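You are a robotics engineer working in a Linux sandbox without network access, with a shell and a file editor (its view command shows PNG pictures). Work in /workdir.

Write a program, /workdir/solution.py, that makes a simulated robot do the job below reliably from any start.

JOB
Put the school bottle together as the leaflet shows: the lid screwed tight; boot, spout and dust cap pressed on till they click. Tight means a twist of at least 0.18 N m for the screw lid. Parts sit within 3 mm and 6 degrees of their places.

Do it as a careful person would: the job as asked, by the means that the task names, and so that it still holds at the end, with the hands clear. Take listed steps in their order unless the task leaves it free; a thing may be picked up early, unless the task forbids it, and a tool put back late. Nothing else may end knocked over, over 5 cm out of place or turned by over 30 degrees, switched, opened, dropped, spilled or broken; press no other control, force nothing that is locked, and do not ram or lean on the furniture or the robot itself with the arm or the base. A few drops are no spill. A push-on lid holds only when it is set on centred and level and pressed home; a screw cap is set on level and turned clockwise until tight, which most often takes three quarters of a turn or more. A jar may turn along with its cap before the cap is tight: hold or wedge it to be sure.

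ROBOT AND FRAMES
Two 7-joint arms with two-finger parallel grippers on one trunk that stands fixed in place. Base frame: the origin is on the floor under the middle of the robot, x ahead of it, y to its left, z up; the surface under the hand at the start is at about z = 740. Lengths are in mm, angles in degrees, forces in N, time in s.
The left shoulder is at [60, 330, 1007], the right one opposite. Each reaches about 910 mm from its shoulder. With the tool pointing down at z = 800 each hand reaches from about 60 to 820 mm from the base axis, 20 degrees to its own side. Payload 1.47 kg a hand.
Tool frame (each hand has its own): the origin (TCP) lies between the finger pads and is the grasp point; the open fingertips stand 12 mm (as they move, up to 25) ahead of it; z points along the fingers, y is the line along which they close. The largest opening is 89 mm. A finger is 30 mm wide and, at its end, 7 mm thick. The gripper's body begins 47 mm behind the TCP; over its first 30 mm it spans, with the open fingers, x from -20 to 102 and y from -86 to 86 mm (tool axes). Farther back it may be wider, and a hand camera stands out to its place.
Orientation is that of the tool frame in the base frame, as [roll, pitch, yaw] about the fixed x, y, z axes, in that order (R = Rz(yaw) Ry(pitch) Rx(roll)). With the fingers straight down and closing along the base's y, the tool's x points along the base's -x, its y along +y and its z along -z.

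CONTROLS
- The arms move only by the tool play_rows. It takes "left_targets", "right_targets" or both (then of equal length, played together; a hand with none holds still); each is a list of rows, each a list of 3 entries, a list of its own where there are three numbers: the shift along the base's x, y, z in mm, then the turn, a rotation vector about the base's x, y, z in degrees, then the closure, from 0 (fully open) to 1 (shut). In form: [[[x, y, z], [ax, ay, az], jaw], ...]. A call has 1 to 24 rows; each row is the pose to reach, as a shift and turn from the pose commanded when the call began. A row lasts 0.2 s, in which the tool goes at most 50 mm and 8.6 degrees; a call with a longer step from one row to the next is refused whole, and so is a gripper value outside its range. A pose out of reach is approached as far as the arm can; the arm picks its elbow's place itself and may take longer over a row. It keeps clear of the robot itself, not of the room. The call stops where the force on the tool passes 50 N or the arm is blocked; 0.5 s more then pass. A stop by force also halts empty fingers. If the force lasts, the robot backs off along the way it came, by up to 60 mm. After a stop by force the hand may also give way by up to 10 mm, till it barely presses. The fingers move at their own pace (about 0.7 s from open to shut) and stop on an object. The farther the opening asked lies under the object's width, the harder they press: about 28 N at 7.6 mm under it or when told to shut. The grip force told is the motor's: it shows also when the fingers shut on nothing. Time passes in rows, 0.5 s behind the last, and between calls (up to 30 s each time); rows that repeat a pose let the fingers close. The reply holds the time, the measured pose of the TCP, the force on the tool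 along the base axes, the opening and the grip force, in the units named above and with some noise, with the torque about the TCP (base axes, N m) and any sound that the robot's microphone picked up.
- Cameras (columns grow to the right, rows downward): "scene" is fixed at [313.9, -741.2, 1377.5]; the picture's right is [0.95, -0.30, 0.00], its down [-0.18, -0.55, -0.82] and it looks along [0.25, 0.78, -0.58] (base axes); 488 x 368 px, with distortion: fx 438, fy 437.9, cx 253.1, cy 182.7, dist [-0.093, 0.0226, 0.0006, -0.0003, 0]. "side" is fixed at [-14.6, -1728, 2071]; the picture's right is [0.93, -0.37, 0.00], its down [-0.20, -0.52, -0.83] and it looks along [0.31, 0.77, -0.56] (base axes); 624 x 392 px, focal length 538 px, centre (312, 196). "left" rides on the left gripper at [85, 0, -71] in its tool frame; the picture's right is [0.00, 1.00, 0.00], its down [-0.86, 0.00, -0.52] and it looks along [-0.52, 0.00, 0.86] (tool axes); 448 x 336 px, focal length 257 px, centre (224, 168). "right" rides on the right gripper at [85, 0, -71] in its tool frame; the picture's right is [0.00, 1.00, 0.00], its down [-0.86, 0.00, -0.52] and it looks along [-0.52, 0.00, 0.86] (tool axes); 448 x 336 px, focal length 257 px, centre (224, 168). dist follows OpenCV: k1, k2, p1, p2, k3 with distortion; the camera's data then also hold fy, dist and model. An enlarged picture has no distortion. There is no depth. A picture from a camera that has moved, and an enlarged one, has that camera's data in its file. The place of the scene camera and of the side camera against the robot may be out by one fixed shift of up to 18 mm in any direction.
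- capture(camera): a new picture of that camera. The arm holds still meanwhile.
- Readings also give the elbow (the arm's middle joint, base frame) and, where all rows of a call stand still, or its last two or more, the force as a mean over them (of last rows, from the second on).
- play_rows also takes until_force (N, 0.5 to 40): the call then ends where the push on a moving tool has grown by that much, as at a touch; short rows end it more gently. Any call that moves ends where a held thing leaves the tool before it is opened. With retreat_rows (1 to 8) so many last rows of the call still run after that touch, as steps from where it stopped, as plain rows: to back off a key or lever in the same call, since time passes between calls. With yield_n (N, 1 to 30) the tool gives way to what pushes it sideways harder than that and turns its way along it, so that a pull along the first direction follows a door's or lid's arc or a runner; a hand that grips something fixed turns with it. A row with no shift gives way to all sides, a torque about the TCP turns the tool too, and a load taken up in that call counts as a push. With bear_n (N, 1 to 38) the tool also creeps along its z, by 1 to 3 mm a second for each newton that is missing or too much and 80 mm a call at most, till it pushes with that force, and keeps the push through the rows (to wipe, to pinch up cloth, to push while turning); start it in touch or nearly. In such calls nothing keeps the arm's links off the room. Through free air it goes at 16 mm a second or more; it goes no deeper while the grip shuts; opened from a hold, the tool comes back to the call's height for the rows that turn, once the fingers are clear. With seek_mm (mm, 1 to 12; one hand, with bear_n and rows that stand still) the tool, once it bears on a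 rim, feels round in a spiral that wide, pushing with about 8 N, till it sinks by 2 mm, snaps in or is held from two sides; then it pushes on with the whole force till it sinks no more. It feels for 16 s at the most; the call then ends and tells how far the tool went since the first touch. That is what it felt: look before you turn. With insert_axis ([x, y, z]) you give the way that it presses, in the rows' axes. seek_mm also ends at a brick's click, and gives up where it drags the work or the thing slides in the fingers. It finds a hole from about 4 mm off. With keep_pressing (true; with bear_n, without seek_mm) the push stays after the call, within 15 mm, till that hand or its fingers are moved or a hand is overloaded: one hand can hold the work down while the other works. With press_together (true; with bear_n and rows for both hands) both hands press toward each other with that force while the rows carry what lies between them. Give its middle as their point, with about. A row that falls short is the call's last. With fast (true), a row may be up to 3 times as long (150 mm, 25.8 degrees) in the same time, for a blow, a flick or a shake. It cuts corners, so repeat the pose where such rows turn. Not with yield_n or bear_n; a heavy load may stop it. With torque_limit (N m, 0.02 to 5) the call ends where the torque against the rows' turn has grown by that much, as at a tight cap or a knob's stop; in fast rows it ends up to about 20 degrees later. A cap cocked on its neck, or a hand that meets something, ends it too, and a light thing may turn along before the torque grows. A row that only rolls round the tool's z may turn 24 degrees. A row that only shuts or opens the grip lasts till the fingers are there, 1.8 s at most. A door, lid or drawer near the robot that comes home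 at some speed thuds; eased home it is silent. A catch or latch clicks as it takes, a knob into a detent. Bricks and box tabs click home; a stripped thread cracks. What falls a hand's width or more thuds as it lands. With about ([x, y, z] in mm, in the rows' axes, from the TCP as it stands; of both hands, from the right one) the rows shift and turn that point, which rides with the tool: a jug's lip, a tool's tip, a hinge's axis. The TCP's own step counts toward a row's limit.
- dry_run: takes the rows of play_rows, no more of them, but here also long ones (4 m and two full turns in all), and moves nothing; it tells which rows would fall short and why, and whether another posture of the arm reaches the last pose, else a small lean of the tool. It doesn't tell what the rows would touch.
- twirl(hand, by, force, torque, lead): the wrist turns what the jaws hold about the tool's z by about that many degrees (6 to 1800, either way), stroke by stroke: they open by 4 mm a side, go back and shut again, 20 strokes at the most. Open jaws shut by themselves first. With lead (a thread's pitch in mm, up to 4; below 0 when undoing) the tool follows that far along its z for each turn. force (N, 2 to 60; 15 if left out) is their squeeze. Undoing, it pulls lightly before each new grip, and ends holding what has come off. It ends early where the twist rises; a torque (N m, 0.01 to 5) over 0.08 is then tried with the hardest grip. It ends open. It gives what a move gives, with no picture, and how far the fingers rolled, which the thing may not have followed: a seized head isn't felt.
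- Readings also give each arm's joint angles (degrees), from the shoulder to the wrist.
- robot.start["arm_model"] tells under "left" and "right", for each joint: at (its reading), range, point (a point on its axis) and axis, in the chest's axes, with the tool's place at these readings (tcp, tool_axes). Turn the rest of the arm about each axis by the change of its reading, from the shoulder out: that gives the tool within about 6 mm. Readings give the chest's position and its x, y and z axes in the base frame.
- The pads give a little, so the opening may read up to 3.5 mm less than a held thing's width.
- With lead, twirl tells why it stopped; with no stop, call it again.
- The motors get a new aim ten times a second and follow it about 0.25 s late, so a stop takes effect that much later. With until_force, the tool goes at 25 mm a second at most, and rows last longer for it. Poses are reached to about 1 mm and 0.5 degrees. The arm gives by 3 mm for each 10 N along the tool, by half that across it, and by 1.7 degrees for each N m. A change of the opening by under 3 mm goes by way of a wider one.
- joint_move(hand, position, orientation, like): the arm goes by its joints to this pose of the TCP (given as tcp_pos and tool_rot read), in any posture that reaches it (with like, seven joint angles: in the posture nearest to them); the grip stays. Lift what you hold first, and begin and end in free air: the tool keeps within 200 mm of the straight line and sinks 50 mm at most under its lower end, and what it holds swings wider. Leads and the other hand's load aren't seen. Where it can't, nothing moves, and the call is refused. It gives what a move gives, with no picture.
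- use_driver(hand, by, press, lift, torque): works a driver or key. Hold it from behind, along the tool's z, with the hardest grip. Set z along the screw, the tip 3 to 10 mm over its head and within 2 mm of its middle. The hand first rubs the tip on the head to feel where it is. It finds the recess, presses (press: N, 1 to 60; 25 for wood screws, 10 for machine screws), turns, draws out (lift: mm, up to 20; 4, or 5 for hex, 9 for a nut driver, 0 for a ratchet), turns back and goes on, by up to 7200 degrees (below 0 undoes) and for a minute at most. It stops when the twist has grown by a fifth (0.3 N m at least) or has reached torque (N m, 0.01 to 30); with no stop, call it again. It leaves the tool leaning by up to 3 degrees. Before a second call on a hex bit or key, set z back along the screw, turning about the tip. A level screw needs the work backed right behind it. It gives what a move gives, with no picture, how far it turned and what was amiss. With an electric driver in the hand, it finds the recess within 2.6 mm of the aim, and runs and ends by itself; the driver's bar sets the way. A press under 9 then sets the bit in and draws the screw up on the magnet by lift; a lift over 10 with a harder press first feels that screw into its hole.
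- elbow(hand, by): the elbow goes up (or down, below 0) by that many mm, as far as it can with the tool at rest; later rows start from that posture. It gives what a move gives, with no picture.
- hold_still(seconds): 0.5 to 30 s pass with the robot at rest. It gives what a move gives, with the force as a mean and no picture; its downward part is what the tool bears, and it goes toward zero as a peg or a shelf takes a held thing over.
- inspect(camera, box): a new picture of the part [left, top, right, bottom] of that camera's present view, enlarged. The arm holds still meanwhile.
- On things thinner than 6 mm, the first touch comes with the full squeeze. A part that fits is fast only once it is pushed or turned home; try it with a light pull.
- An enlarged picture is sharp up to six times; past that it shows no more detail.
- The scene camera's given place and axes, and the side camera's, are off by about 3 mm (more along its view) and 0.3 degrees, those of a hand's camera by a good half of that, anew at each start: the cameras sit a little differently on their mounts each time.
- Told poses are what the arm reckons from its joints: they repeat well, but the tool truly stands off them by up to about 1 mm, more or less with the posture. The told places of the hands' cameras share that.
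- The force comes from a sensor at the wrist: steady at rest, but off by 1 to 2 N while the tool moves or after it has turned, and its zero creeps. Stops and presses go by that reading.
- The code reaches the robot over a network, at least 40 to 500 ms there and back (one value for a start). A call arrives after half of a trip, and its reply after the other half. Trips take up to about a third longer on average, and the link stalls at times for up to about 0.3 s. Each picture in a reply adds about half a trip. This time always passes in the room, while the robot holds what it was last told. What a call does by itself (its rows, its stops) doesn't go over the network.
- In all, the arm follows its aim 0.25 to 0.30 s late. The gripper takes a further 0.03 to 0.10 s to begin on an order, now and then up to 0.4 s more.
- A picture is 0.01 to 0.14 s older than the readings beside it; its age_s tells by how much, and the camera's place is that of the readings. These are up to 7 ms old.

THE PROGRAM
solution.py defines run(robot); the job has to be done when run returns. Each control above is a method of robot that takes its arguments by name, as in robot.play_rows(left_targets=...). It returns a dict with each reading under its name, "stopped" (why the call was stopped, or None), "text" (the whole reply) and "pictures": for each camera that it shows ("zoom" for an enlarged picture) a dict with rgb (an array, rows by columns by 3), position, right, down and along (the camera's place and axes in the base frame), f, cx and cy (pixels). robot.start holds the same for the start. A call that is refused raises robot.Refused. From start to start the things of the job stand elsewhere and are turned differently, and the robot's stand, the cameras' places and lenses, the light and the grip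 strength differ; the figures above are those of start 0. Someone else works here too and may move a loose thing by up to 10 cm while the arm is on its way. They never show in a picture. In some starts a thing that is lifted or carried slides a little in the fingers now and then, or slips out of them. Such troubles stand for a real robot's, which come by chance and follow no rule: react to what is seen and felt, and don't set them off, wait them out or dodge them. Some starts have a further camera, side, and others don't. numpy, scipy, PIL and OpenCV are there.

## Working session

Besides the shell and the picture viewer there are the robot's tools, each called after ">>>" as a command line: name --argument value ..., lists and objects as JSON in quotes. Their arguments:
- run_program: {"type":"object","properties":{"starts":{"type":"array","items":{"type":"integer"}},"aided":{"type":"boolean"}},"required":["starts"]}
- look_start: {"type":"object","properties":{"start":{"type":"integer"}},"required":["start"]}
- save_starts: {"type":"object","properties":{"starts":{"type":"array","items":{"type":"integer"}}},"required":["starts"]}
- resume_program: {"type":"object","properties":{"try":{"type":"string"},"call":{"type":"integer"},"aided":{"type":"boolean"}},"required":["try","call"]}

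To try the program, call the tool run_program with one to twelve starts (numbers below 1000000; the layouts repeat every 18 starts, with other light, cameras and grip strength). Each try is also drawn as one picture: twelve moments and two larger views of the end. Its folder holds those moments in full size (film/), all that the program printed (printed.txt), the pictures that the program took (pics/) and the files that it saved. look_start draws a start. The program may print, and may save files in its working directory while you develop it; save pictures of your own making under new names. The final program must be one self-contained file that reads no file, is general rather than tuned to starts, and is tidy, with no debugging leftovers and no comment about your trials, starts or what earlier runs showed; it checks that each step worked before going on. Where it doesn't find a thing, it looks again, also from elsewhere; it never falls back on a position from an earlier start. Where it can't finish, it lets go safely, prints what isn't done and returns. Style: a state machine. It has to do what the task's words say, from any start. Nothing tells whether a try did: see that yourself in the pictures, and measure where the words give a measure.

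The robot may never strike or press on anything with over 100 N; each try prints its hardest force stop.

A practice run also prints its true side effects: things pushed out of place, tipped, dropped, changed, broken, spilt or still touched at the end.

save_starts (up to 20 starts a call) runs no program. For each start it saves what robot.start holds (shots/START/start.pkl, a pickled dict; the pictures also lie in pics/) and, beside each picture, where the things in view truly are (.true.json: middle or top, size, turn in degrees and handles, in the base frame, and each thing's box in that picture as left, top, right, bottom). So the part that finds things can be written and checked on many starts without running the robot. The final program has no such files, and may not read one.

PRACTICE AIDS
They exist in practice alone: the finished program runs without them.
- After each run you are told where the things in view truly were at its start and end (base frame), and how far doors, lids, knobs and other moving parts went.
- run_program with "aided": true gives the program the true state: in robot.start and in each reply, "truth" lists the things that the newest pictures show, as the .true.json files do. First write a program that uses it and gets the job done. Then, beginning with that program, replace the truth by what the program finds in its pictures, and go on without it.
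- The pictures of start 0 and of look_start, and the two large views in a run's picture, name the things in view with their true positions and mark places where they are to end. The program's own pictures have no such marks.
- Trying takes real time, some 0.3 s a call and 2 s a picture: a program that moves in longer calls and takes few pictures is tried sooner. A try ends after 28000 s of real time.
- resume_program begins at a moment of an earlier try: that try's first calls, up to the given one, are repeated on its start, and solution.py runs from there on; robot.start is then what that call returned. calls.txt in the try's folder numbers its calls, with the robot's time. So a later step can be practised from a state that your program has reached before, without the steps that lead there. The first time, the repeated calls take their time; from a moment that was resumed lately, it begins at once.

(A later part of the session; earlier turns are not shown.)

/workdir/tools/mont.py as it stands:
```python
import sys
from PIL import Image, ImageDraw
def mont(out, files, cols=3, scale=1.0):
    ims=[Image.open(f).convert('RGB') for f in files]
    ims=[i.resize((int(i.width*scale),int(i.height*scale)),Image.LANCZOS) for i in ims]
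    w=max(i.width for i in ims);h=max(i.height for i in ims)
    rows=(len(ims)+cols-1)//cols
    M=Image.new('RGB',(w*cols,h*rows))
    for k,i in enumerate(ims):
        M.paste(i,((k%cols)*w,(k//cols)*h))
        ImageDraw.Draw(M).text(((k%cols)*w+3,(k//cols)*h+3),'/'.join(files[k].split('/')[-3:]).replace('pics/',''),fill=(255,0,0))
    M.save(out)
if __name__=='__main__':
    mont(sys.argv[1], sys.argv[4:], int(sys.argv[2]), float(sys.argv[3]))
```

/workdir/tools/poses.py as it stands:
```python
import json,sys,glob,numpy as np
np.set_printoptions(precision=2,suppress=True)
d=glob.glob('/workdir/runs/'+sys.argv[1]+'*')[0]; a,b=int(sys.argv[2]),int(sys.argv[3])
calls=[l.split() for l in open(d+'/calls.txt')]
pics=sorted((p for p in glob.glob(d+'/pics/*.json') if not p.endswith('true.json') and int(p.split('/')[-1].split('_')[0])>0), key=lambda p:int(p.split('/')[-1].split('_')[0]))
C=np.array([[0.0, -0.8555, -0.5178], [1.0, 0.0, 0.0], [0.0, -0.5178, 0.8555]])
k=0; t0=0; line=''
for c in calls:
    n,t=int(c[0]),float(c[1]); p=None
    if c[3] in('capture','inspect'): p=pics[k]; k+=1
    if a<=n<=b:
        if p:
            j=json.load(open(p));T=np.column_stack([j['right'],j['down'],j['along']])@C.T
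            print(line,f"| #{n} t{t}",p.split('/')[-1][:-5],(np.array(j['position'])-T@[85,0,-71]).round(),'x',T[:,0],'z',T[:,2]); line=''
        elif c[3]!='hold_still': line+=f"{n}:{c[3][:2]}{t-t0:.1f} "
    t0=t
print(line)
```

View /workdir/runs/067_start292/film.png

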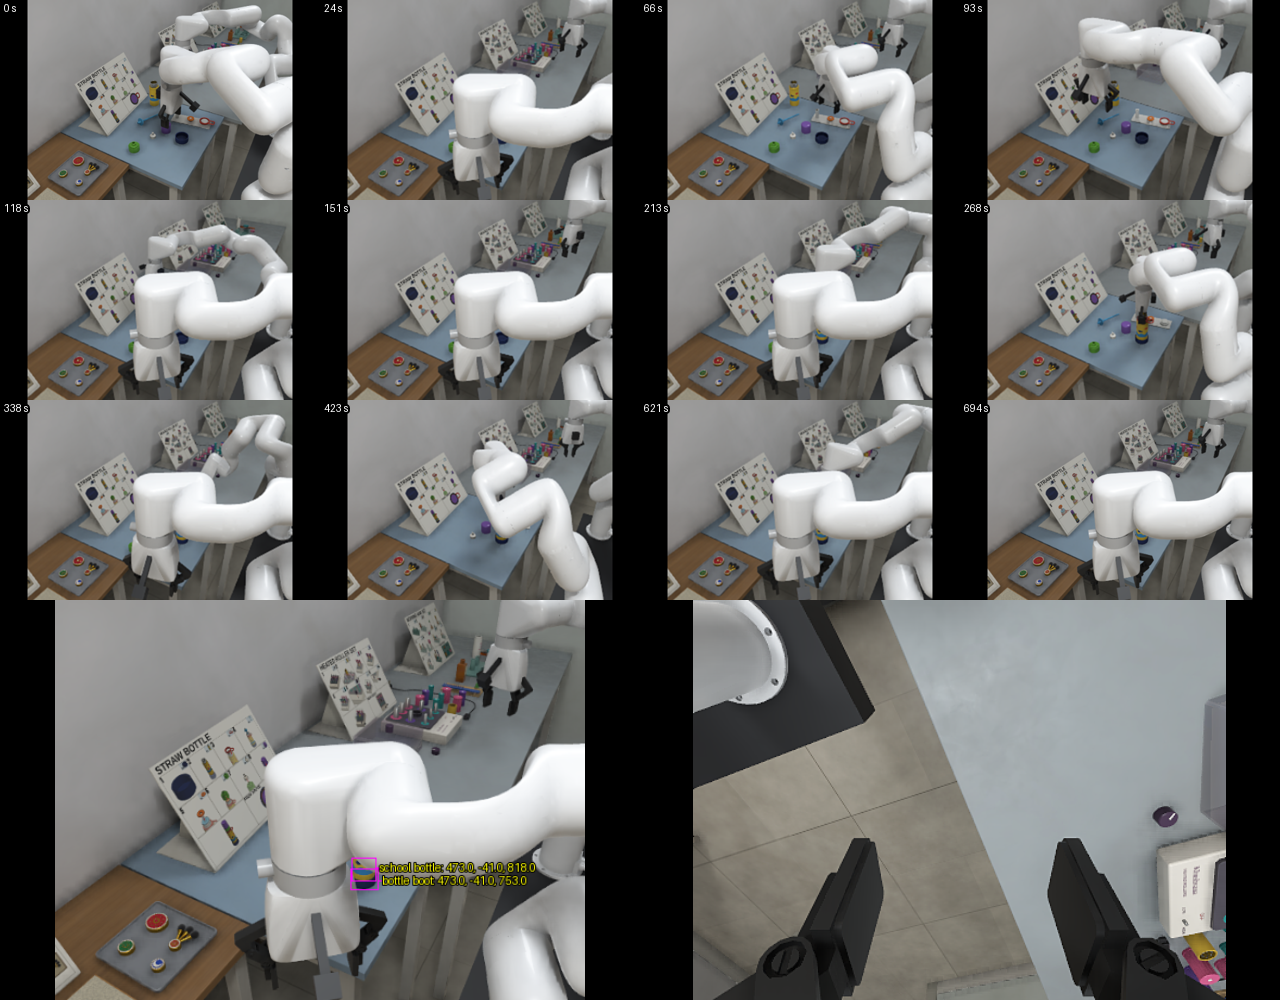

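```bash
cd /workdir; python3 tools/poses.py 067_start292 60 460 | sed 's/.*| //' | awk '{print $1,$3,$4,$5,$6,$7,$8,$9,$10,$11}' | cut -c1-62 | paste - - ; echo; python3 tools/poses.py 067_start285 60 330 | sed 's/.*| //' | awk '{print $1,$3,$4,$5,$6,$7,$8,$9,$10,$11}' | cut -c1-62 | grep -v " 1[01][09][0-9]\.\]" | paste - -
```

```text
#61 075_left [ 521. 231. 1100.] x [0. 1. 0.]	#62 076_zoom [ 521. 231. 1100.] x [0. 1. 0.]
#63 077_zoom [ 521. 231. 1100.] x [0. 1. 0.]	#64 078_zoom [ 521. 231. 1100.] x [0. 1. 0.]
#65 079_zoom [ 521. 231. 1100.] x [0. 1. 0.]	#66 080_zoom [ 521. 231. 1100.] x [0. 1. 0.]
#67 081_zoom [ 521. 231. 1100.] x [0. 1. 0.]	#72 088_right [ 520. -271. 1100.] x [-0. -1. 0.]
#73 089_zoom [ 520. -271. 1100.] x [-0. -1. 0.]	#74 090_zoom [ 520. -271. 1100.] x [-0. -1. 0.]
#79 096_zoom [ 745. -249. 931.] x [ 0.98 -0.17	#83 101_zoom [ 751. -250. 867.] x [ 0.98 -0.17
#98 118_zoom [470. -43. 946.] x [ 0.64 0.77 -0.	#101 121_zoom [417. -88. 946.] x [ 0.77 0.64 -0.
#105 126_right [553. 69. 916.] x [0.64 0.77 0. ]	#106 127_zoom [553. 69. 916.] x [0.64 0.77 0. ]
#111 133_left [ 520. 230. 1099.] x [-0. 1. 0.]	#112 134_zoom [ 520. 230. 1099.] x [-0. 1. 0.]
#113 135_zoom [ 520. 230. 1099.] x [-0. 1. 0.]	#114 136_zoom [ 520. 230. 1099.] x [-0. 1. 0.]
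#115 137_zoom [ 520. 230. 1099.] x [-0. 1. 0.]	#116 138_zoom [ 520. 230. 1099.] x [-0. 1. 0.]
#121 144_right [ 520. -270. 1100.] x [ 0. -1.	#122 145_zoom [ 520. -270. 1101.] x [ 0. -1.
#123 146_zoom [ 520. -270. 1100.] x [ 0. -1.	#127 151_zoom [ 683. -201. 931.] x [ 0. -1.
#131 155_zoom [ 684. -200. 864.] x [ 0. -1.	#139 165_zoom [514. -95. 908.] x [-0.64 0.77 0.01] z
#142 168_zoom [471. -43. 908.] x [-0.64 0.77 0.01] z	#166 194_zoom [472. -42. 946.] x [-0.5 0.87 0.01] z
#169 197_zoom [ 485. -112. 946.] x [-0.17 0.99 0.	#176 205_zoom [ 420. -208. 850.] x [0.87 0.5 0.
#180 209_zoom [ 421. -208. 785.] x [0.87 0.5 0.	#187 217_zoom [425. -61. 934.] x [ 0.94 0.34 -0.01]
#190 220_zoom [472. -43. 935.] x [ 0.94 0.34 -0.01]	#216 248_zoom [472. -43. 945.] x [ 0.94 0.34 -0.
#219 251_zoom [406. -66. 945.] x [ 0.94 0.34 -0.	#227 260_zoom [702. -22. 847.] x [-0.31 -0.95 -0. ]
#231 264_zoom [716. -24. 780.] x [-0.3 -0.95 0. ]	#238 272_zoom [472. 2. 966.] x [-0. -1. 0.] z
#241 275_zoom [ 473. -59. 1065.] x [ 0. -0.13	#275 311_zoom [472. -44. 967.] x [ 1. -0. -0.]
#278 314_zoom [404. -56. 966.] x [0.98 0.18 0. ]	#285 322_zoom [ 494. -196. 849.] x [ 0.87 0.5
#289 326_zoom [ 495. -196. 784.] x [ 0.87 0.5	#295 332_zoom [473. -93. 955.] x [0. 1. 0.] z
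#298 336_zoom [472. -42. 955.] x [0. 1. 0.] z	#318 356_zoom [472. -42. 966.] x [0. 1. 0.] z
#321 360_zoom [ 460. -111. 966.] x [ 0.17 0.99	#326 365_zoom [636. 123. 838.] x [-0.34 0.94 0. ]
#330 369_zoom [637. 124. 773.] x [-0.34 0.94 0. ]	#338 378_zoom [497. 2. 962.] x [-0.5 -0.87 0. ]
#341 381_zoom [472. -41. 962.] x [-0.5 -0.86 -0. ]	#369 410_zoom [472. -42. 978.] x [-0.35 -0.94 0. ]
#372 413_zoom [472. 28. 978.] x [-0.01 -1. -0. ]	#378 419_zoom [509. 58. 880.] x [ 0.14 0.4 -0.91]
#389 431_zoom [473. -42. 982.] x [-0. 1. -0.] z	#407 450_zoom [472. -42. 972.] x [0.98 0.17 0. ]
#410 453_zoom [404. -54. 972.] x [ 0.99 0.17 -0.	#415 459_zoom [604. 9. 838.] x [0.87 0.5 0. ]
#419 463_zoom [605. 9. 773.] x [0.87 0.5 0. ]	#427 471_left [ 567. 61. 1068.] x [ 0.77 0.64
#428 472_zoom [ 567. 61. 1068.] x [ 0.77 0.64	#429 473_zoom [ 567. 61. 1068.] x [ 0.77 0.64
#433 477_left [ 520. 230. 1100.] x [-0. 1. 0.01]	#434 478_zoom [ 520. 230. 1100.] x [-0. 1. 0.01]
#435 479_zoom [ 520. 230. 1100.] x [-0. 1. 0.01]	#440 484_right [ 520. -270. 1101.] x [-0. -1. -0.]
#445 490_zoom [540. 42. 839.] x [ 0.63 0.75 -0.23]	#449 494_zoom [531. 29. 776.] x [ 0.63 0.75 -0.23]
#456 501_zoom [488. 4. 971.] x [-0.33 -0.92 -0.22] z	#459 504_zoom [472. -45. 971.] x [-0.33 -0.92 -0.22] z
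460:pl1.8         	

#81 099_zoom [421. -28. 836.] x [ 0.87 -0.5 -0.07]	#111 134_zoom [419. -73. 836.] x [ 0.5 0.87 -0.07]
#115 138_zoom [416. -77. 772.] x [ 0.5 0.87 -0.07]	#122 147_zoom [520. 121. 789.] x [ 0.49 0.87 -0.07]
#134 160_zoom [520. 120. 821.] x [0.64 0.77 0. ]	#137 163_zoom [459. 85. 821.] x [0.86 0.5 0. ]
#142 169_zoom [587. -45. 930.] x [ 0.98 0.18 -0.	#146 173_zoom [586. -46. 865.] x [ 0.98 0.18 -0.
#152 180_zoom [532. 55. 908.] x [-0.17 0.99 -0.01] z	#155 183_zoom [520. 120. 908.] x [-0.17 0.98 -0.01] z
#181 211_zoom [520. 120. 946.] x [-0. 1. -0.] z	#184 215_zoom [507. 51. 946.] x [ 0.17 0.99 -0.
#190 222_zoom [ 464. -181. 850.] x [ 0.94 0.34	#194 226_zoom [ 464. -178. 784.] x [ 0.94 0.34
#200 233_zoom [472. 101. 934.] x [ 0.94 0.34 -0.	#203 236_zoom [520. 120. 934.] x [ 0.94 0.34 -0.
#229 263_zoom [520. 120. 945.] x [ 0.94 0.34 -0.	#232 267_zoom [455. 96. 945.] x [ 0.94 0.34 -0.
#238 273_zoom [ 468. -354. 848.] x [ 0.56 0.83	#242 278_zoom [ 456. -348. 780.] x [0.56 0.83 0.
#249 285_zoom [536. 77. 966.] x [-0.34 0.94 -0. ]	#253 290_zoom [ 521. 103. 1065.] x [ 0. -0.11
#286 325_zoom [521. 118. 968.] x [ 0.99 0.17 -0.01]	#289 328_zoom [451. 106. 968.] x [ 0.99 0.17 -0.01]
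#294 333_zoom [ 539. -180. 849.] x [ 0.94 -0.34	#298 337_zoom [ 537. -179. 784.] x [ 0.94 -0.34
#304 344_zoom [512. 68. 955.] x [ 0.17 0.98 -0.	#307 347_zoom [520. 118. 956.] x [ 0.17 0.98 -0.
#327 368_zoom [521. 118. 967.] x [0.17 0.99 0. ]	#330 371_zoom [497. 52. 967.] x [0.34 0.94 0. ]
         	
```

```bash
cd /workdir; P=runs/067_start292/pics; Q=runs/067_start285/pics; python3 tools/poses.py 067_start285 78 100; L=$(ls $P/*zoom.png | sort -t/ -k4 -n | tail -1); python3 tools/mont.py view/a.png 3 1 $P/459_zoom.png $P/463_zoom.png $P/494_zoom.png $Q/099_zoom.png $Q/134_zoom.png $L
```

```text
78:pl5.7 79:pl1.4  | #81 t128.1 099_zoom [421. -28. 836.] x [ 0.87 -0.5  -0.07] z [-0.06  0.03 -1.  ]
82:pl1.1 83:pl3.3 84:pl1.0 85:pl0.9 86:pl1.0 87:pl2.6 88:pl1.2 89:pl1.1 90:pl3.9  | #92 t145.7 112_left [ 520.  230. 1100.] x [-0.  1. -0.] z [ 0. -0. -1.]
 | #93 t146.1 113_zoom [ 520.  230. 1100.] x [-0.  1. -0.] z [ 0. -0. -1.]
 | #94 t146.7 114_zoom [ 520.  230. 1100.] x [-0.  1. -0.] z [ 0. -0. -1.]
 | #95 t147.3 115_zoom [ 520.  230. 1100.] x [-0.  1. -0.] z [ 0. -0. -1.]
 | #96 t147.8 116_zoom [ 520.  230. 1100.] x [-0.  1. -0.] z [ 0. -0. -1.]
 | #97 t148.3 118_zoom [ 520.  230. 1100.] x [-0.  1. -0.] z [ 0. -0. -1.]
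 | #98 t149.5 119_zoom [ 520.  230. 1100.] x [-0.  1. -0.] z [ 0. -0. -1.]
 | #99 t150.3 120_zoom [ 520.  230. 1100.] x [-0.  1. -0.] z [ 0. -0. -1.]
100:pl3.7 
```

View /workdir/view/a.png

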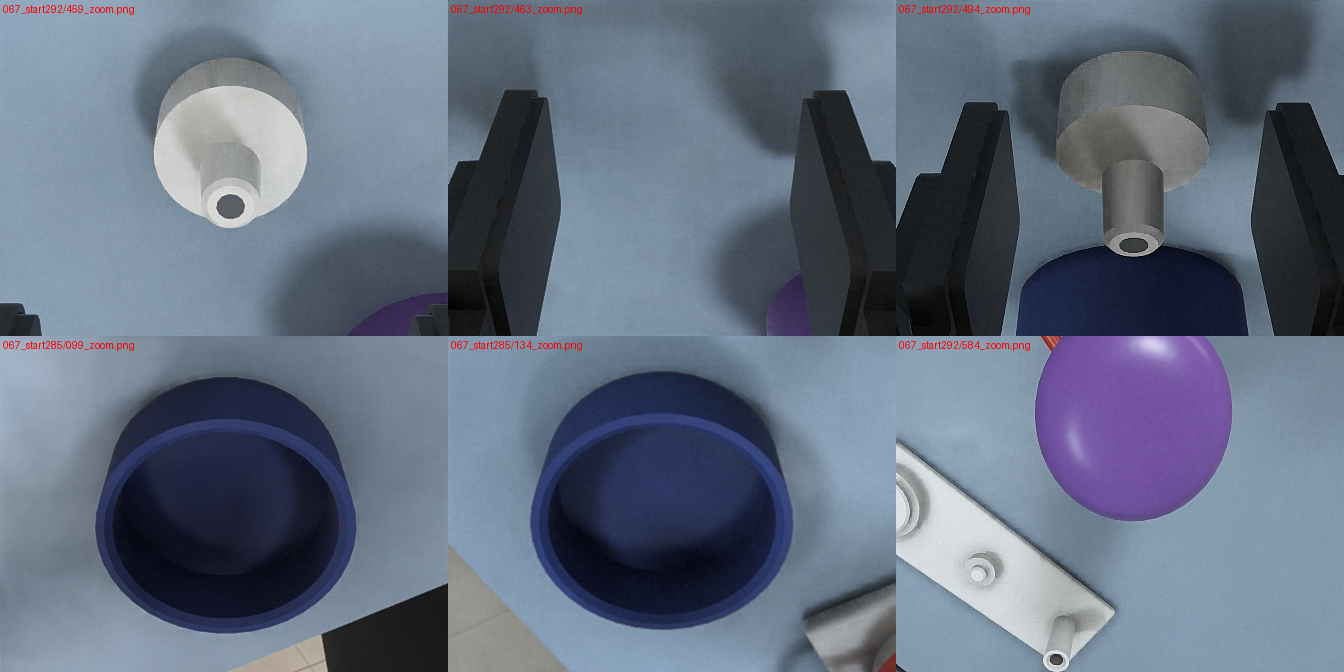

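>>> run_program --starts '[296,297,298,299,300,301,302,303,304,305,306,307]'

```text
start 296: the program ran to its end; ended at 703 s after 525 calls; force stops 0; side effects: none; picture: runs/068_start296/film.png
truly, at the start (base frame, mm): bottle boot middle [478.0, 146.0, 753.0], turned -139.0 degrees; carry ring middle [474.0, -141.0, 762.0], turned -166.0 degrees; drinking straw middle [628.0, -153.0, 763.0], turned 50.0 degrees; sealing ring middle [560.0, -119.0, 760.0], turned 105.0 degrees; school bottle middle [494.0, -4.0, 813.0], turned -87.0 degrees; screw lid middle [586.0, 87.0, 761.0], turned 155.0 degrees; drinking spout middle [360.0, 3.0, 755.0], turned -51.0 degrees; dust cap middle [671.0, 53.0, 764.0], turned 119.0 degrees; drying stand middle [555.0, -120.0, 770.0], turned -76.0 degrees; plait tassel middle [673.0, 422.0, 754.0], turned -90.0 degrees; large head jewel middle [753.0, 415.0, 750.0], turned -90.0 degrees; jewellery tray middle [713.0, 455.0, 745.0], turned -90.0 degrees; moon ornament middle [666.0, 500.0, 750.0], turned -90.0 degrees; bottle leaflet middle [853.0, 18.0, 873.0], turned -96.0 degrees
truly, at the end (base frame, mm): bottle boot middle [478.0, 143.0, 753.0], turned -147.0 degrees; carry ring middle [464.0, 144.0, 871.0], turned 175.0 degrees; drinking straw middle [479.0, 143.0, 837.0], turned 158.0 degrees; sealing ring middle [478.0, 143.0, 896.0], turned -163.0 degrees; school bottle middle [478.0, 143.0, 818.0], turned 47.0 degrees; screw lid middle [478.0, 143.0, 897.0], turned 154.0 degrees; drinking spout middle [478.0, 143.0, 924.0], turned 29.0 degrees; dust cap middle [478.0, 143.0, 926.0], turned -171.0 degrees; heat knob middle [488.0, -660.0, 749.0], turned -40.0 degrees
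SET_ON: the straw stops 130 mm above its place
SET_ON: something keeps the right hand off its aim
GRASP: the lid is not seen where it was
The lid bears 0.37 N m.
The bottle is put together.

start 297: the program ran to its end; ended at 743 s after 489 calls; force stops 0; side effects: none; picture: runs/068_start297/film.png
truly, at the start (base frame, mm): bottle boot middle [626.0, -70.0, 753.0], turned 135.0 degrees; carry ring middle [486.0, -201.0, 762.0], turned 180.0 degrees; drinking straw middle [419.0, -270.0, 753.0], turned 65.0 degrees; sealing ring middle [575.0, -201.0, 760.0], turned 90.0 degrees; school bottle middle [513.0, -94.0, 813.0], turned -152.0 degrees; screw lid middle [430.0, -40.0, 761.0], turned -2.0 degrees; drinking spout middle [480.0, 50.0, 755.0], turned -135.0 degrees; dust cap middle [483.0, 128.0, 764.0], turned -43.0 degrees; drying stand middle [570.0, -201.0, 770.0], turned -90.0 degrees; plait tassel middle [673.0, 322.0, 754.0], turned -90.0 degrees
truly, at the end (base frame, mm): bottle boot middle [592.0, 0.0, 753.0], turned -118.0 degrees; carry ring middle [578.0, 1.0, 871.0], turned 176.0 degrees; drinking straw middle [593.0, 0.0, 837.0], turned 147.0 degrees; sealing ring middle [593.0, 1.0, 896.0], turned 176.0 degrees; school bottle middle [592.0, 0.0, 818.0], turned 134.0 degrees; screw lid middle [592.0, 0.0, 897.0], turned 143.0 degrees; drinking spout middle [592.0, 0.0, 924.0], turned -84.0 degrees; dust cap middle [592.0, 0.0, 926.0], turned -64.0 degrees
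The lid bears 0.27 N m.
The bottle is put together.

start 298: the program ran to its end; ended at 606 s after 465 calls; force stops 0; side effects: none; picture: runs/068_start298/film.png
truly, at the start (base frame, mm): bottle boot middle [551.0, 87.0, 753.0], turned 147.0 degrees; carry ring middle [423.0, -40.0, 762.0], turned -175.0 degrees; drinking straw middle [689.0, -118.0, 753.0], turned 41.0 degrees; sealing ring middle [512.0, -33.0, 760.0], turned 95.0 degrees; school bottle middle [693.0, 69.0, 813.0], turned 131.0 degrees; screw lid middle [707.0, 202.0, 761.0], turned -133.0 degrees; drinking spout middle [496.0, 163.0, 755.0], turned 81.0 degrees; dust cap middle [408.0, 93.0, 764.0], turned 32.0 degrees; drying stand middle [507.0, -33.0, 770.0], turned -85.0 degrees
truly, at the end (base frame, mm): bottle boot middle [554.0, 85.0, 753.0], turned 153.0 degrees; carry ring middle [541.0, 82.0, 871.0], turned -169.0 degrees; drinking straw middle [554.0, 84.0, 837.0], turned 141.0 degrees; sealing ring middle [555.0, 84.0, 896.0], turned 162.0 degrees; school bottle middle [554.0, 85.0, 818.0], turned 136.0 degrees; screw lid middle [554.0, 85.0, 897.0], turned -148.0 degrees; drinking spout middle [554.0, 85.0, 924.0], turned -108.0 degrees; dust cap middle [554.0, 85.0, 926.0], turned 12.0 degrees; heat knob middle [538.0, -610.0, 749.0], turned -40.0 degrees
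The lid bears 0.34 N m.
The bottle is put together.

start 299: the program ran to its end; ended at 724 s after 521 calls; force stops 0; side effects: none; picture: runs/068_start299/film.png
truly, at the start (base frame, mm): bottle boot middle [522.0, 64.0, 753.0], turned 153.0 degrees; carry ring middle [507.0, -174.0, 762.0], turned 172.0 degrees; drinking straw middle [394.0, -126.0, 753.0], turned 16.0 degrees; sealing ring middle [595.0, -186.0, 760.0], turned 82.0 degrees; school bottle middle [643.0, -45.0, 813.0], turned 102.0 degrees; screw lid middle [431.0, 48.0, 761.0], turned -16.0 degrees; drinking spout middle [470.0, 191.0, 755.0], turned -177.0 degrees; dust cap middle [615.0, 156.0, 764.0], turned 10.0 degrees; drying stand middle [590.0, -185.0, 770.0], turned -98.0 degrees
truly, at the end (base frame, mm): bottle boot middle [515.0, -46.0, 753.0], turned 101.0 degrees; carry ring middle [501.0, -43.0, 871.0], turned 171.0 degrees; drinking straw middle [514.0, -45.0, 837.0], turned 141.0 degrees; sealing ring middle [515.0, -45.0, 896.0], turned -169.0 degrees; school bottle middle [515.0, -46.0, 818.0], turned 70.0 degrees; screw lid middle [515.0, -46.0, 897.0], turned -36.0 degrees; drinking spout middle [515.0, -46.0, 924.0], turned 118.0 degrees; dust cap middle [515.0, -46.0, 926.0], turned -29.0 degrees
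The lid bears 0.28 N m.
APPROACH: the spout is not seen where it was
The bottle is put together.

start 300: the program ran to its end; ended at 625 s after 490 calls; force stops 0; side effects: none; picture: runs/068_start300/film.png
truly, at the start (base frame, mm): bottle boot middle [550.0, 201.0, 753.0], turned 167.0 degrees; carry ring middle [426.0, -136.0, 762.0], turned -158.0 degrees; drinking straw middle [724.0, 42.0, 753.0], turned 0.0 degrees; sealing ring middle [509.0, -102.0, 760.0], turned 112.0 degrees; school bottle middle [557.0, 30.0, 813.0], turned -100.0 degrees; screw lid middle [422.0, 178.0, 761.0], turned -180.0 degrees; drinking spout middle [461.0, 94.0, 755.0], turned 29.0 degrees; dust cap middle [684.0, 184.0, 764.0], turned 104.0 degrees; drying stand middle [504.0, -104.0, 770.0], turned -68.0 degrees
truly, at the end (base frame, mm): bottle boot middle [420.0, -10.0, 753.0], turned 32.0 degrees; carry ring middle [407.0, -7.0, 871.0], turned 169.0 degrees; drinking straw middle [421.0, -10.0, 837.0], turned 30.0 degrees; sealing ring middle [420.0, -10.0, 896.0], turned -150.0 degrees; school bottle middle [420.0, -10.0, 818.0], turned -113.0 degrees; screw lid middle [420.0, -10.0, 897.0], turned -52.0 degrees; drinking spout middle [420.0, -10.0, 924.0], turned -91.0 degrees; dust cap middle [420.0, -10.0, 926.0], turned -65.0 degrees; heat knob middle [538.0, -660.0, 749.0], turned -40.0 degrees
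The lid bears 0.29 N m.
The bottle is put together.

start 301: the program ran to its end; ended at 652 s after 484 calls; force stops 0; side effects: none; picture: runs/068_start301/film.png
truly, at the start (base frame, mm): bottle boot middle [623.0, -68.0, 753.0], turned 98.0 degrees; carry ring middle [476.0, -222.0, 762.0], turned -166.0 degrees; drinking straw middle [385.0, -111.0, 753.0], turned -51.0 degrees; sealing ring middle [563.0, -200.0, 760.0], turned 104.0 degrees; school bottle middle [582.0, 47.0, 813.0], turned 84.0 degrees; screw lid middle [441.0, 39.0, 761.0], turned -161.0 degrees; drinking spout middle [362.0, 138.0, 755.0], turned 121.0 degrees; dust cap middle [337.0, 28.0, 764.0], turned 110.0 degrees; drying stand middle [558.0, -202.0, 770.0], turned -76.0 degrees; plait tassel middle [673.0, 322.0, 754.0], turned -90.0 degrees; bottle leaflet middle [847.0, -31.0, 873.0], turned -86.0 degrees; moon ornament middle [666.0, 400.0, 750.0], turned -90.0 degrees; jewellery tray middle [713.0, 355.0, 745.0], turned -90.0 degrees
truly, at the end (base frame, mm): bottle boot middle [511.0, -72.0, 753.0], turned 38.0 degrees; carry ring middle [497.0, -73.0, 871.0], turned -174.0 degrees; drinking straw middle [511.0, -72.0, 837.0], turned -61.0 degrees; sealing ring middle [511.0, -72.0, 896.0], turned -118.0 degrees; school bottle middle [511.0, -72.0, 818.0], turned 35.0 degrees; screw lid middle [511.0, -72.0, 897.0], turned -160.0 degrees; drinking spout middle [511.0, -72.0, 924.0], turned 91.0 degrees; dust cap middle [511.0, -72.0, 926.0], turned 50.0 degrees
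The lid bears 0.41 N m.
The bottle is put together.

start 302: the program ran to its end; ended at 620 s after 491 calls; force stops 0; side effects: none; picture: runs/068_start302/film.png
truly, at the start (base frame, mm): bottle boot middle [426.0, 133.0, 753.0], turned 48.0 degrees; carry ring middle [561.0, -117.0, 762.0], turned 144.0 degrees; drinking straw middle [673.0, -242.0, 753.0], turned 83.0 degrees; sealing ring middle [633.0, -169.0, 760.0], turned 54.0 degrees; school bottle middle [497.0, 37.0, 813.0], turned -103.0 degrees; screw lid middle [409.0, -119.0, 761.0], turned -119.0 degrees; drinking spout middle [700.0, 38.0, 755.0], turned -90.0 degrees; dust cap middle [634.0, 138.0, 764.0], turned -25.0 degrees; drying stand middle [629.0, -166.0, 770.0], turned -126.0 degrees; plait tassel middle [723.0, 322.0, 754.0], turned -90.0 degrees
truly, at the end (base frame, mm): bottle boot middle [426.0, 138.0, 753.0], turned 34.0 degrees; carry ring middle [413.0, 141.0, 871.0], turned 166.0 degrees; drinking straw middle [426.0, 138.0, 836.0], turned -173.0 degrees; sealing ring middle [426.0, 138.0, 896.0], turned 161.0 degrees; school bottle middle [426.0, 138.0, 818.0], turned 43.0 degrees; screw lid middle [426.0, 138.0, 897.0], turned 76.0 degrees; drinking spout middle [426.0, 138.0, 924.0], turned 159.0 degrees; dust cap middle [426.0, 138.0, 926.0], turned -35.0 degrees
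GRASP: the lid is not seen where it was
The lid bears 0.27 N m.
The bottle is put together.

start 303: the program ran to its end; ended at 667 s after 483 calls; force stops 0; side effects: none; picture: runs/068_start303/film.png
truly, at the start (base frame, mm): bottle boot middle [415.0, -25.0, 753.0], turned -71.0 degrees; carry ring middle [449.0, -178.0, 762.0], turned -180.0 degrees; drinking straw middle [496.0, -280.0, 753.0], turned -34.0 degrees; sealing ring middle [538.0, -178.0, 760.0], turned 90.0 degrees; school bottle middle [586.0, -45.0, 813.0], turned 72.0 degrees; screw lid middle [425.0, 90.0, 761.0], turned -118.0 degrees; drinking spout middle [488.0, -44.0, 755.0], turned -81.0 degrees; dust cap middle [604.0, 40.0, 764.0], turned 72.0 degrees; drying stand middle [533.0, -178.0, 770.0], turned -90.0 degrees
truly, at the end (base frame, mm): bottle boot middle [520.0, 121.0, 753.0], turned -21.0 degrees; carry ring middle [507.0, 121.0, 871.0], turned 179.0 degrees; drinking straw middle [520.0, 121.0, 837.0], turned -175.0 degrees; sealing ring middle [520.0, 121.0, 896.0], turned -172.0 degrees; school bottle middle [520.0, 121.0, 818.0], turned 120.0 degrees; screw lid middle [520.0, 121.0, 897.0], turned -1.0 degrees; drinking spout middle [520.0, 121.0, 924.0], turned -22.0 degrees; dust cap middle [520.0, 121.0, 926.0], turned -168.0 degrees
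The lid bears 0.43 N m.
The bottle is put together.

start 304: the program ran to its end; ended at 633 s after 487 calls; force stops 0; side effects: none; picture: runs/068_start304/film.png
truly, at the start (base frame, mm): bottle boot middle [446.0, 262.0, 753.0], turned -93.0 degrees; carry ring middle [424.0, -67.0, 762.0], turned 177.0 degrees; drinking straw middle [550.0, 156.0, 753.0], turned 30.0 degrees; sealing ring middle [513.0, -72.0, 760.0], turned 87.0 degrees; school bottle middle [688.0, 251.0, 813.0], turned 60.0 degrees; screw lid middle [420.0, 80.0, 761.0], turned -91.0 degrees; drinking spout middle [547.0, 9.0, 755.0], turned 119.0 degrees; dust cap middle [677.0, 114.0, 764.0], turned 127.0 degrees; drying stand middle [508.0, -72.0, 770.0], turned -93.0 degrees; bottle leaflet middle [846.0, 58.0, 873.0], turned -90.0 degrees
truly, at the end (base frame, mm): bottle boot middle [381.0, 183.0, 753.0], turned -78.0 degrees; carry ring middle [368.0, 184.0, 871.0], turned 174.0 degrees; drinking straw middle [382.0, 183.0, 837.0], turned 22.0 degrees; sealing ring middle [382.0, 183.0, 896.0], turned -159.0 degrees; school bottle middle [381.0, 183.0, 818.0], turned 159.0 degrees; screw lid middle [381.0, 183.0, 897.0], turned -167.0 degrees; drinking spout middle [381.0, 183.0, 924.0], turned -60.0 degrees; dust cap middle [381.0, 183.0, 926.0], turned 147.0 degrees; heat knob middle [488.0, -610.0, 749.0], turned -40.0 degrees; clear cover middle [638.0, -535.0, 793.0], turned -90.0 degrees
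The lid bears 0.38 N m.
The bottle is put together.

start 305: the program ran to its end; ended at 744 s after 525 calls; force stops 0; side effects: none; picture: runs/068_start305/film.png
truly, at the start (base frame, mm): bottle boot middle [617.0, -61.0, 753.0], turned 3.0 degrees; carry ring middle [489.0, -160.0, 762.0], turned -180.0 degrees; drinking straw middle [485.0, -268.0, 753.0], turned 117.0 degrees; sealing ring middle [578.0, -160.0, 760.0], turned 90.0 degrees; school bottle middle [683.0, 84.0, 813.0], turned -14.0 degrees; screw lid middle [446.0, 32.0, 761.0], turned -40.0 degrees; drinking spout middle [391.0, 173.0, 755.0], turned -26.0 degrees; dust cap middle [539.0, 97.0, 764.0], turned 74.0 degrees; drying stand middle [573.0, -160.0, 770.0], turned -90.0 degrees
truly, at the end (base frame, mm): bottle boot middle [549.0, -28.0, 753.0], turned -141.0 degrees; carry ring middle [562.0, -26.0, 871.0], turned 9.0 degrees; drinking straw middle [549.0, -28.0, 837.0], turned 27.0 degrees; sealing ring middle [549.0, -28.0, 896.0], turned 85.0 degrees; school bottle middle [549.0, -28.0, 818.0], turned 131.0 degrees; screw lid middle [549.0, -28.0, 897.0], turned -34.0 degrees; drinking spout middle [549.0, -28.0, 924.0], turned -56.0 degrees; dust cap middle [549.0, -28.0, 926.0], turned 44.0 degrees
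SET_ON: the carry ring stops 11 mm above its place
SET_ON: something keeps the left hand off its aim
The lid bears 0.31 N m.
The bottle is put together.

start 306: the program ran to its end; ended at 665 s after 459 calls; force stops 0; side effects: none; picture: runs/068_start306/film.png
truly, at the start (base frame, mm): bottle boot middle [509.0, -117.0, 753.0], turned 25.0 degrees; carry ring middle [499.0, -258.0, 762.0], turned -168.0 degrees; drinking straw middle [706.0, -287.0, 753.0], turned 151.0 degrees; sealing ring middle [586.0, -240.0, 760.0], turned 102.0 degrees; school bottle middle [470.0, 7.0, 813.0], turned 119.0 degrees; screw lid middle [651.0, -23.0, 761.0], turned 154.0 degrees; drinking spout middle [733.0, 138.0, 755.0], turned 54.0 degrees; dust cap middle [593.0, 103.0, 764.0], turned -29.0 degrees; drying stand middle [582.0, -241.0, 770.0], turned -78.0 degrees
truly, at the end (base frame, mm): bottle boot middle [511.0, -116.0, 753.0], turned 25.0 degrees; carry ring middle [525.0, -117.0, 871.0], turned 0.0 degrees; drinking straw middle [511.0, -117.0, 836.0], turned 167.0 degrees; sealing ring middle [512.0, -117.0, 896.0], turned -131.0 degrees; school bottle middle [511.0, -116.0, 818.0], turned 97.0 degrees; screw lid middle [511.0, -116.0, 897.0], turned 10.0 degrees; drinking spout middle [511.0, -116.0, 925.0], turned -17.0 degrees; dust cap middle [511.0, -116.0, 926.0], turned -50.0 degrees
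The lid bears 0.39 N m.
The bottle is put together.

start 307: the program ran to its end; ended at 730 s after 488 calls; force stops 0; side effects: none; picture: runs/068_start307/film.png
truly, at the start (base frame, mm): bottle boot middle [642.0, 37.0, 753.0], turned 27.0 degrees; carry ring middle [538.0, -63.0, 762.0], turned 164.0 degrees; drinking straw middle [414.0, -16.0, 753.0], turned 170.0 degrees; sealing ring middle [624.0, -87.0, 760.0], turned 74.0 degrees; school bottle middle [607.0, 144.0, 813.0], turned 6.0 degrees; screw lid middle [499.0, 142.0, 761.0], turned -14.0 degrees; drinking spout middle [385.0, 245.0, 755.0], turned 141.0 degrees; dust cap middle [545.0, 258.0, 764.0], turned -87.0 degrees; drying stand middle [619.0, -86.0, 770.0], turned -106.0 degrees; plait tassel middle [723.0, 422.0, 754.0], turned -90.0 degrees; moon ornament middle [716.0, 500.0, 750.0], turned -90.0 degrees; jewellery tray middle [763.0, 455.0, 745.0], turned -90.0 degrees
truly, at the end (base frame, mm): bottle boot middle [451.0, -130.0, 753.0], turned -136.0 degrees; carry ring middle [465.0, -127.0, 871.0], turned 10.0 degrees; drinking straw middle [451.0, -129.0, 837.0], turned 31.0 degrees; sealing ring middle [451.0, -130.0, 896.0], turned 30.0 degrees; school bottle middle [451.0, -130.0, 818.0], turned -77.0 degrees; screw lid middle [451.0, -130.0, 897.0], turned 131.0 degrees; drinking spout middle [451.0, -130.0, 924.0], turned -8.0 degrees; dust cap middle [451.0, -130.0, 926.0], turned -147.0 degrees; heat knob middle [538.0, -660.0, 749.0], turned -40.0 degrees
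The lid bears 0.30 N m.
The bottle is put together.
```

```bash
cd /workdir; cmp solution.py runs/068_start307/solution.py && cmp solution.py runs/067_start284/solution.py && echo "same as tested"; python3 -m py_compile solution.py && echo compiles; grep -nE "^(import|from) " solution.py; echo "--- suspicious:"; grep -niE "truth|pickle|[^._a-z]open\(|imwrite|imread|\.save|debug|todo|trial|earlier run|start [0-9]|aided|sleep" solution.py; echo "--- prints:"; grep -n "print(" solution.py; awk 'length>120' solution.py | wc -l
```

```text
same as tested
compiles
7:import itertools
8:import re
9:from contextlib import suppress
10:from dataclasses import dataclass, replace
11:from enum import Enum, auto
12:from functools import cached_property
14:import cv2
15:import numpy as np
16:from scipy import ndimage
17:from scipy.spatial import KDTree
18:from scipy.spatial.transform import Rotation
--- suspicious:
900:    def open(self, opening):
--- prints:
1362:                print(f"{state.name}: {setback}")
1368:        print(f"Not done: {missing}." if missing else "The bottle is put together.")
1659:            print(f"CHECK: the {part.name} is loose, {off[2]:.1f} mm above its place, tilted by {fit.pose.tilt:.0f}")
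1722:        print(f"The lid bears {torque:.2f} N m.")
1832:        print("FIND_STACK: the parts that are put together are not seen standing")
0
```

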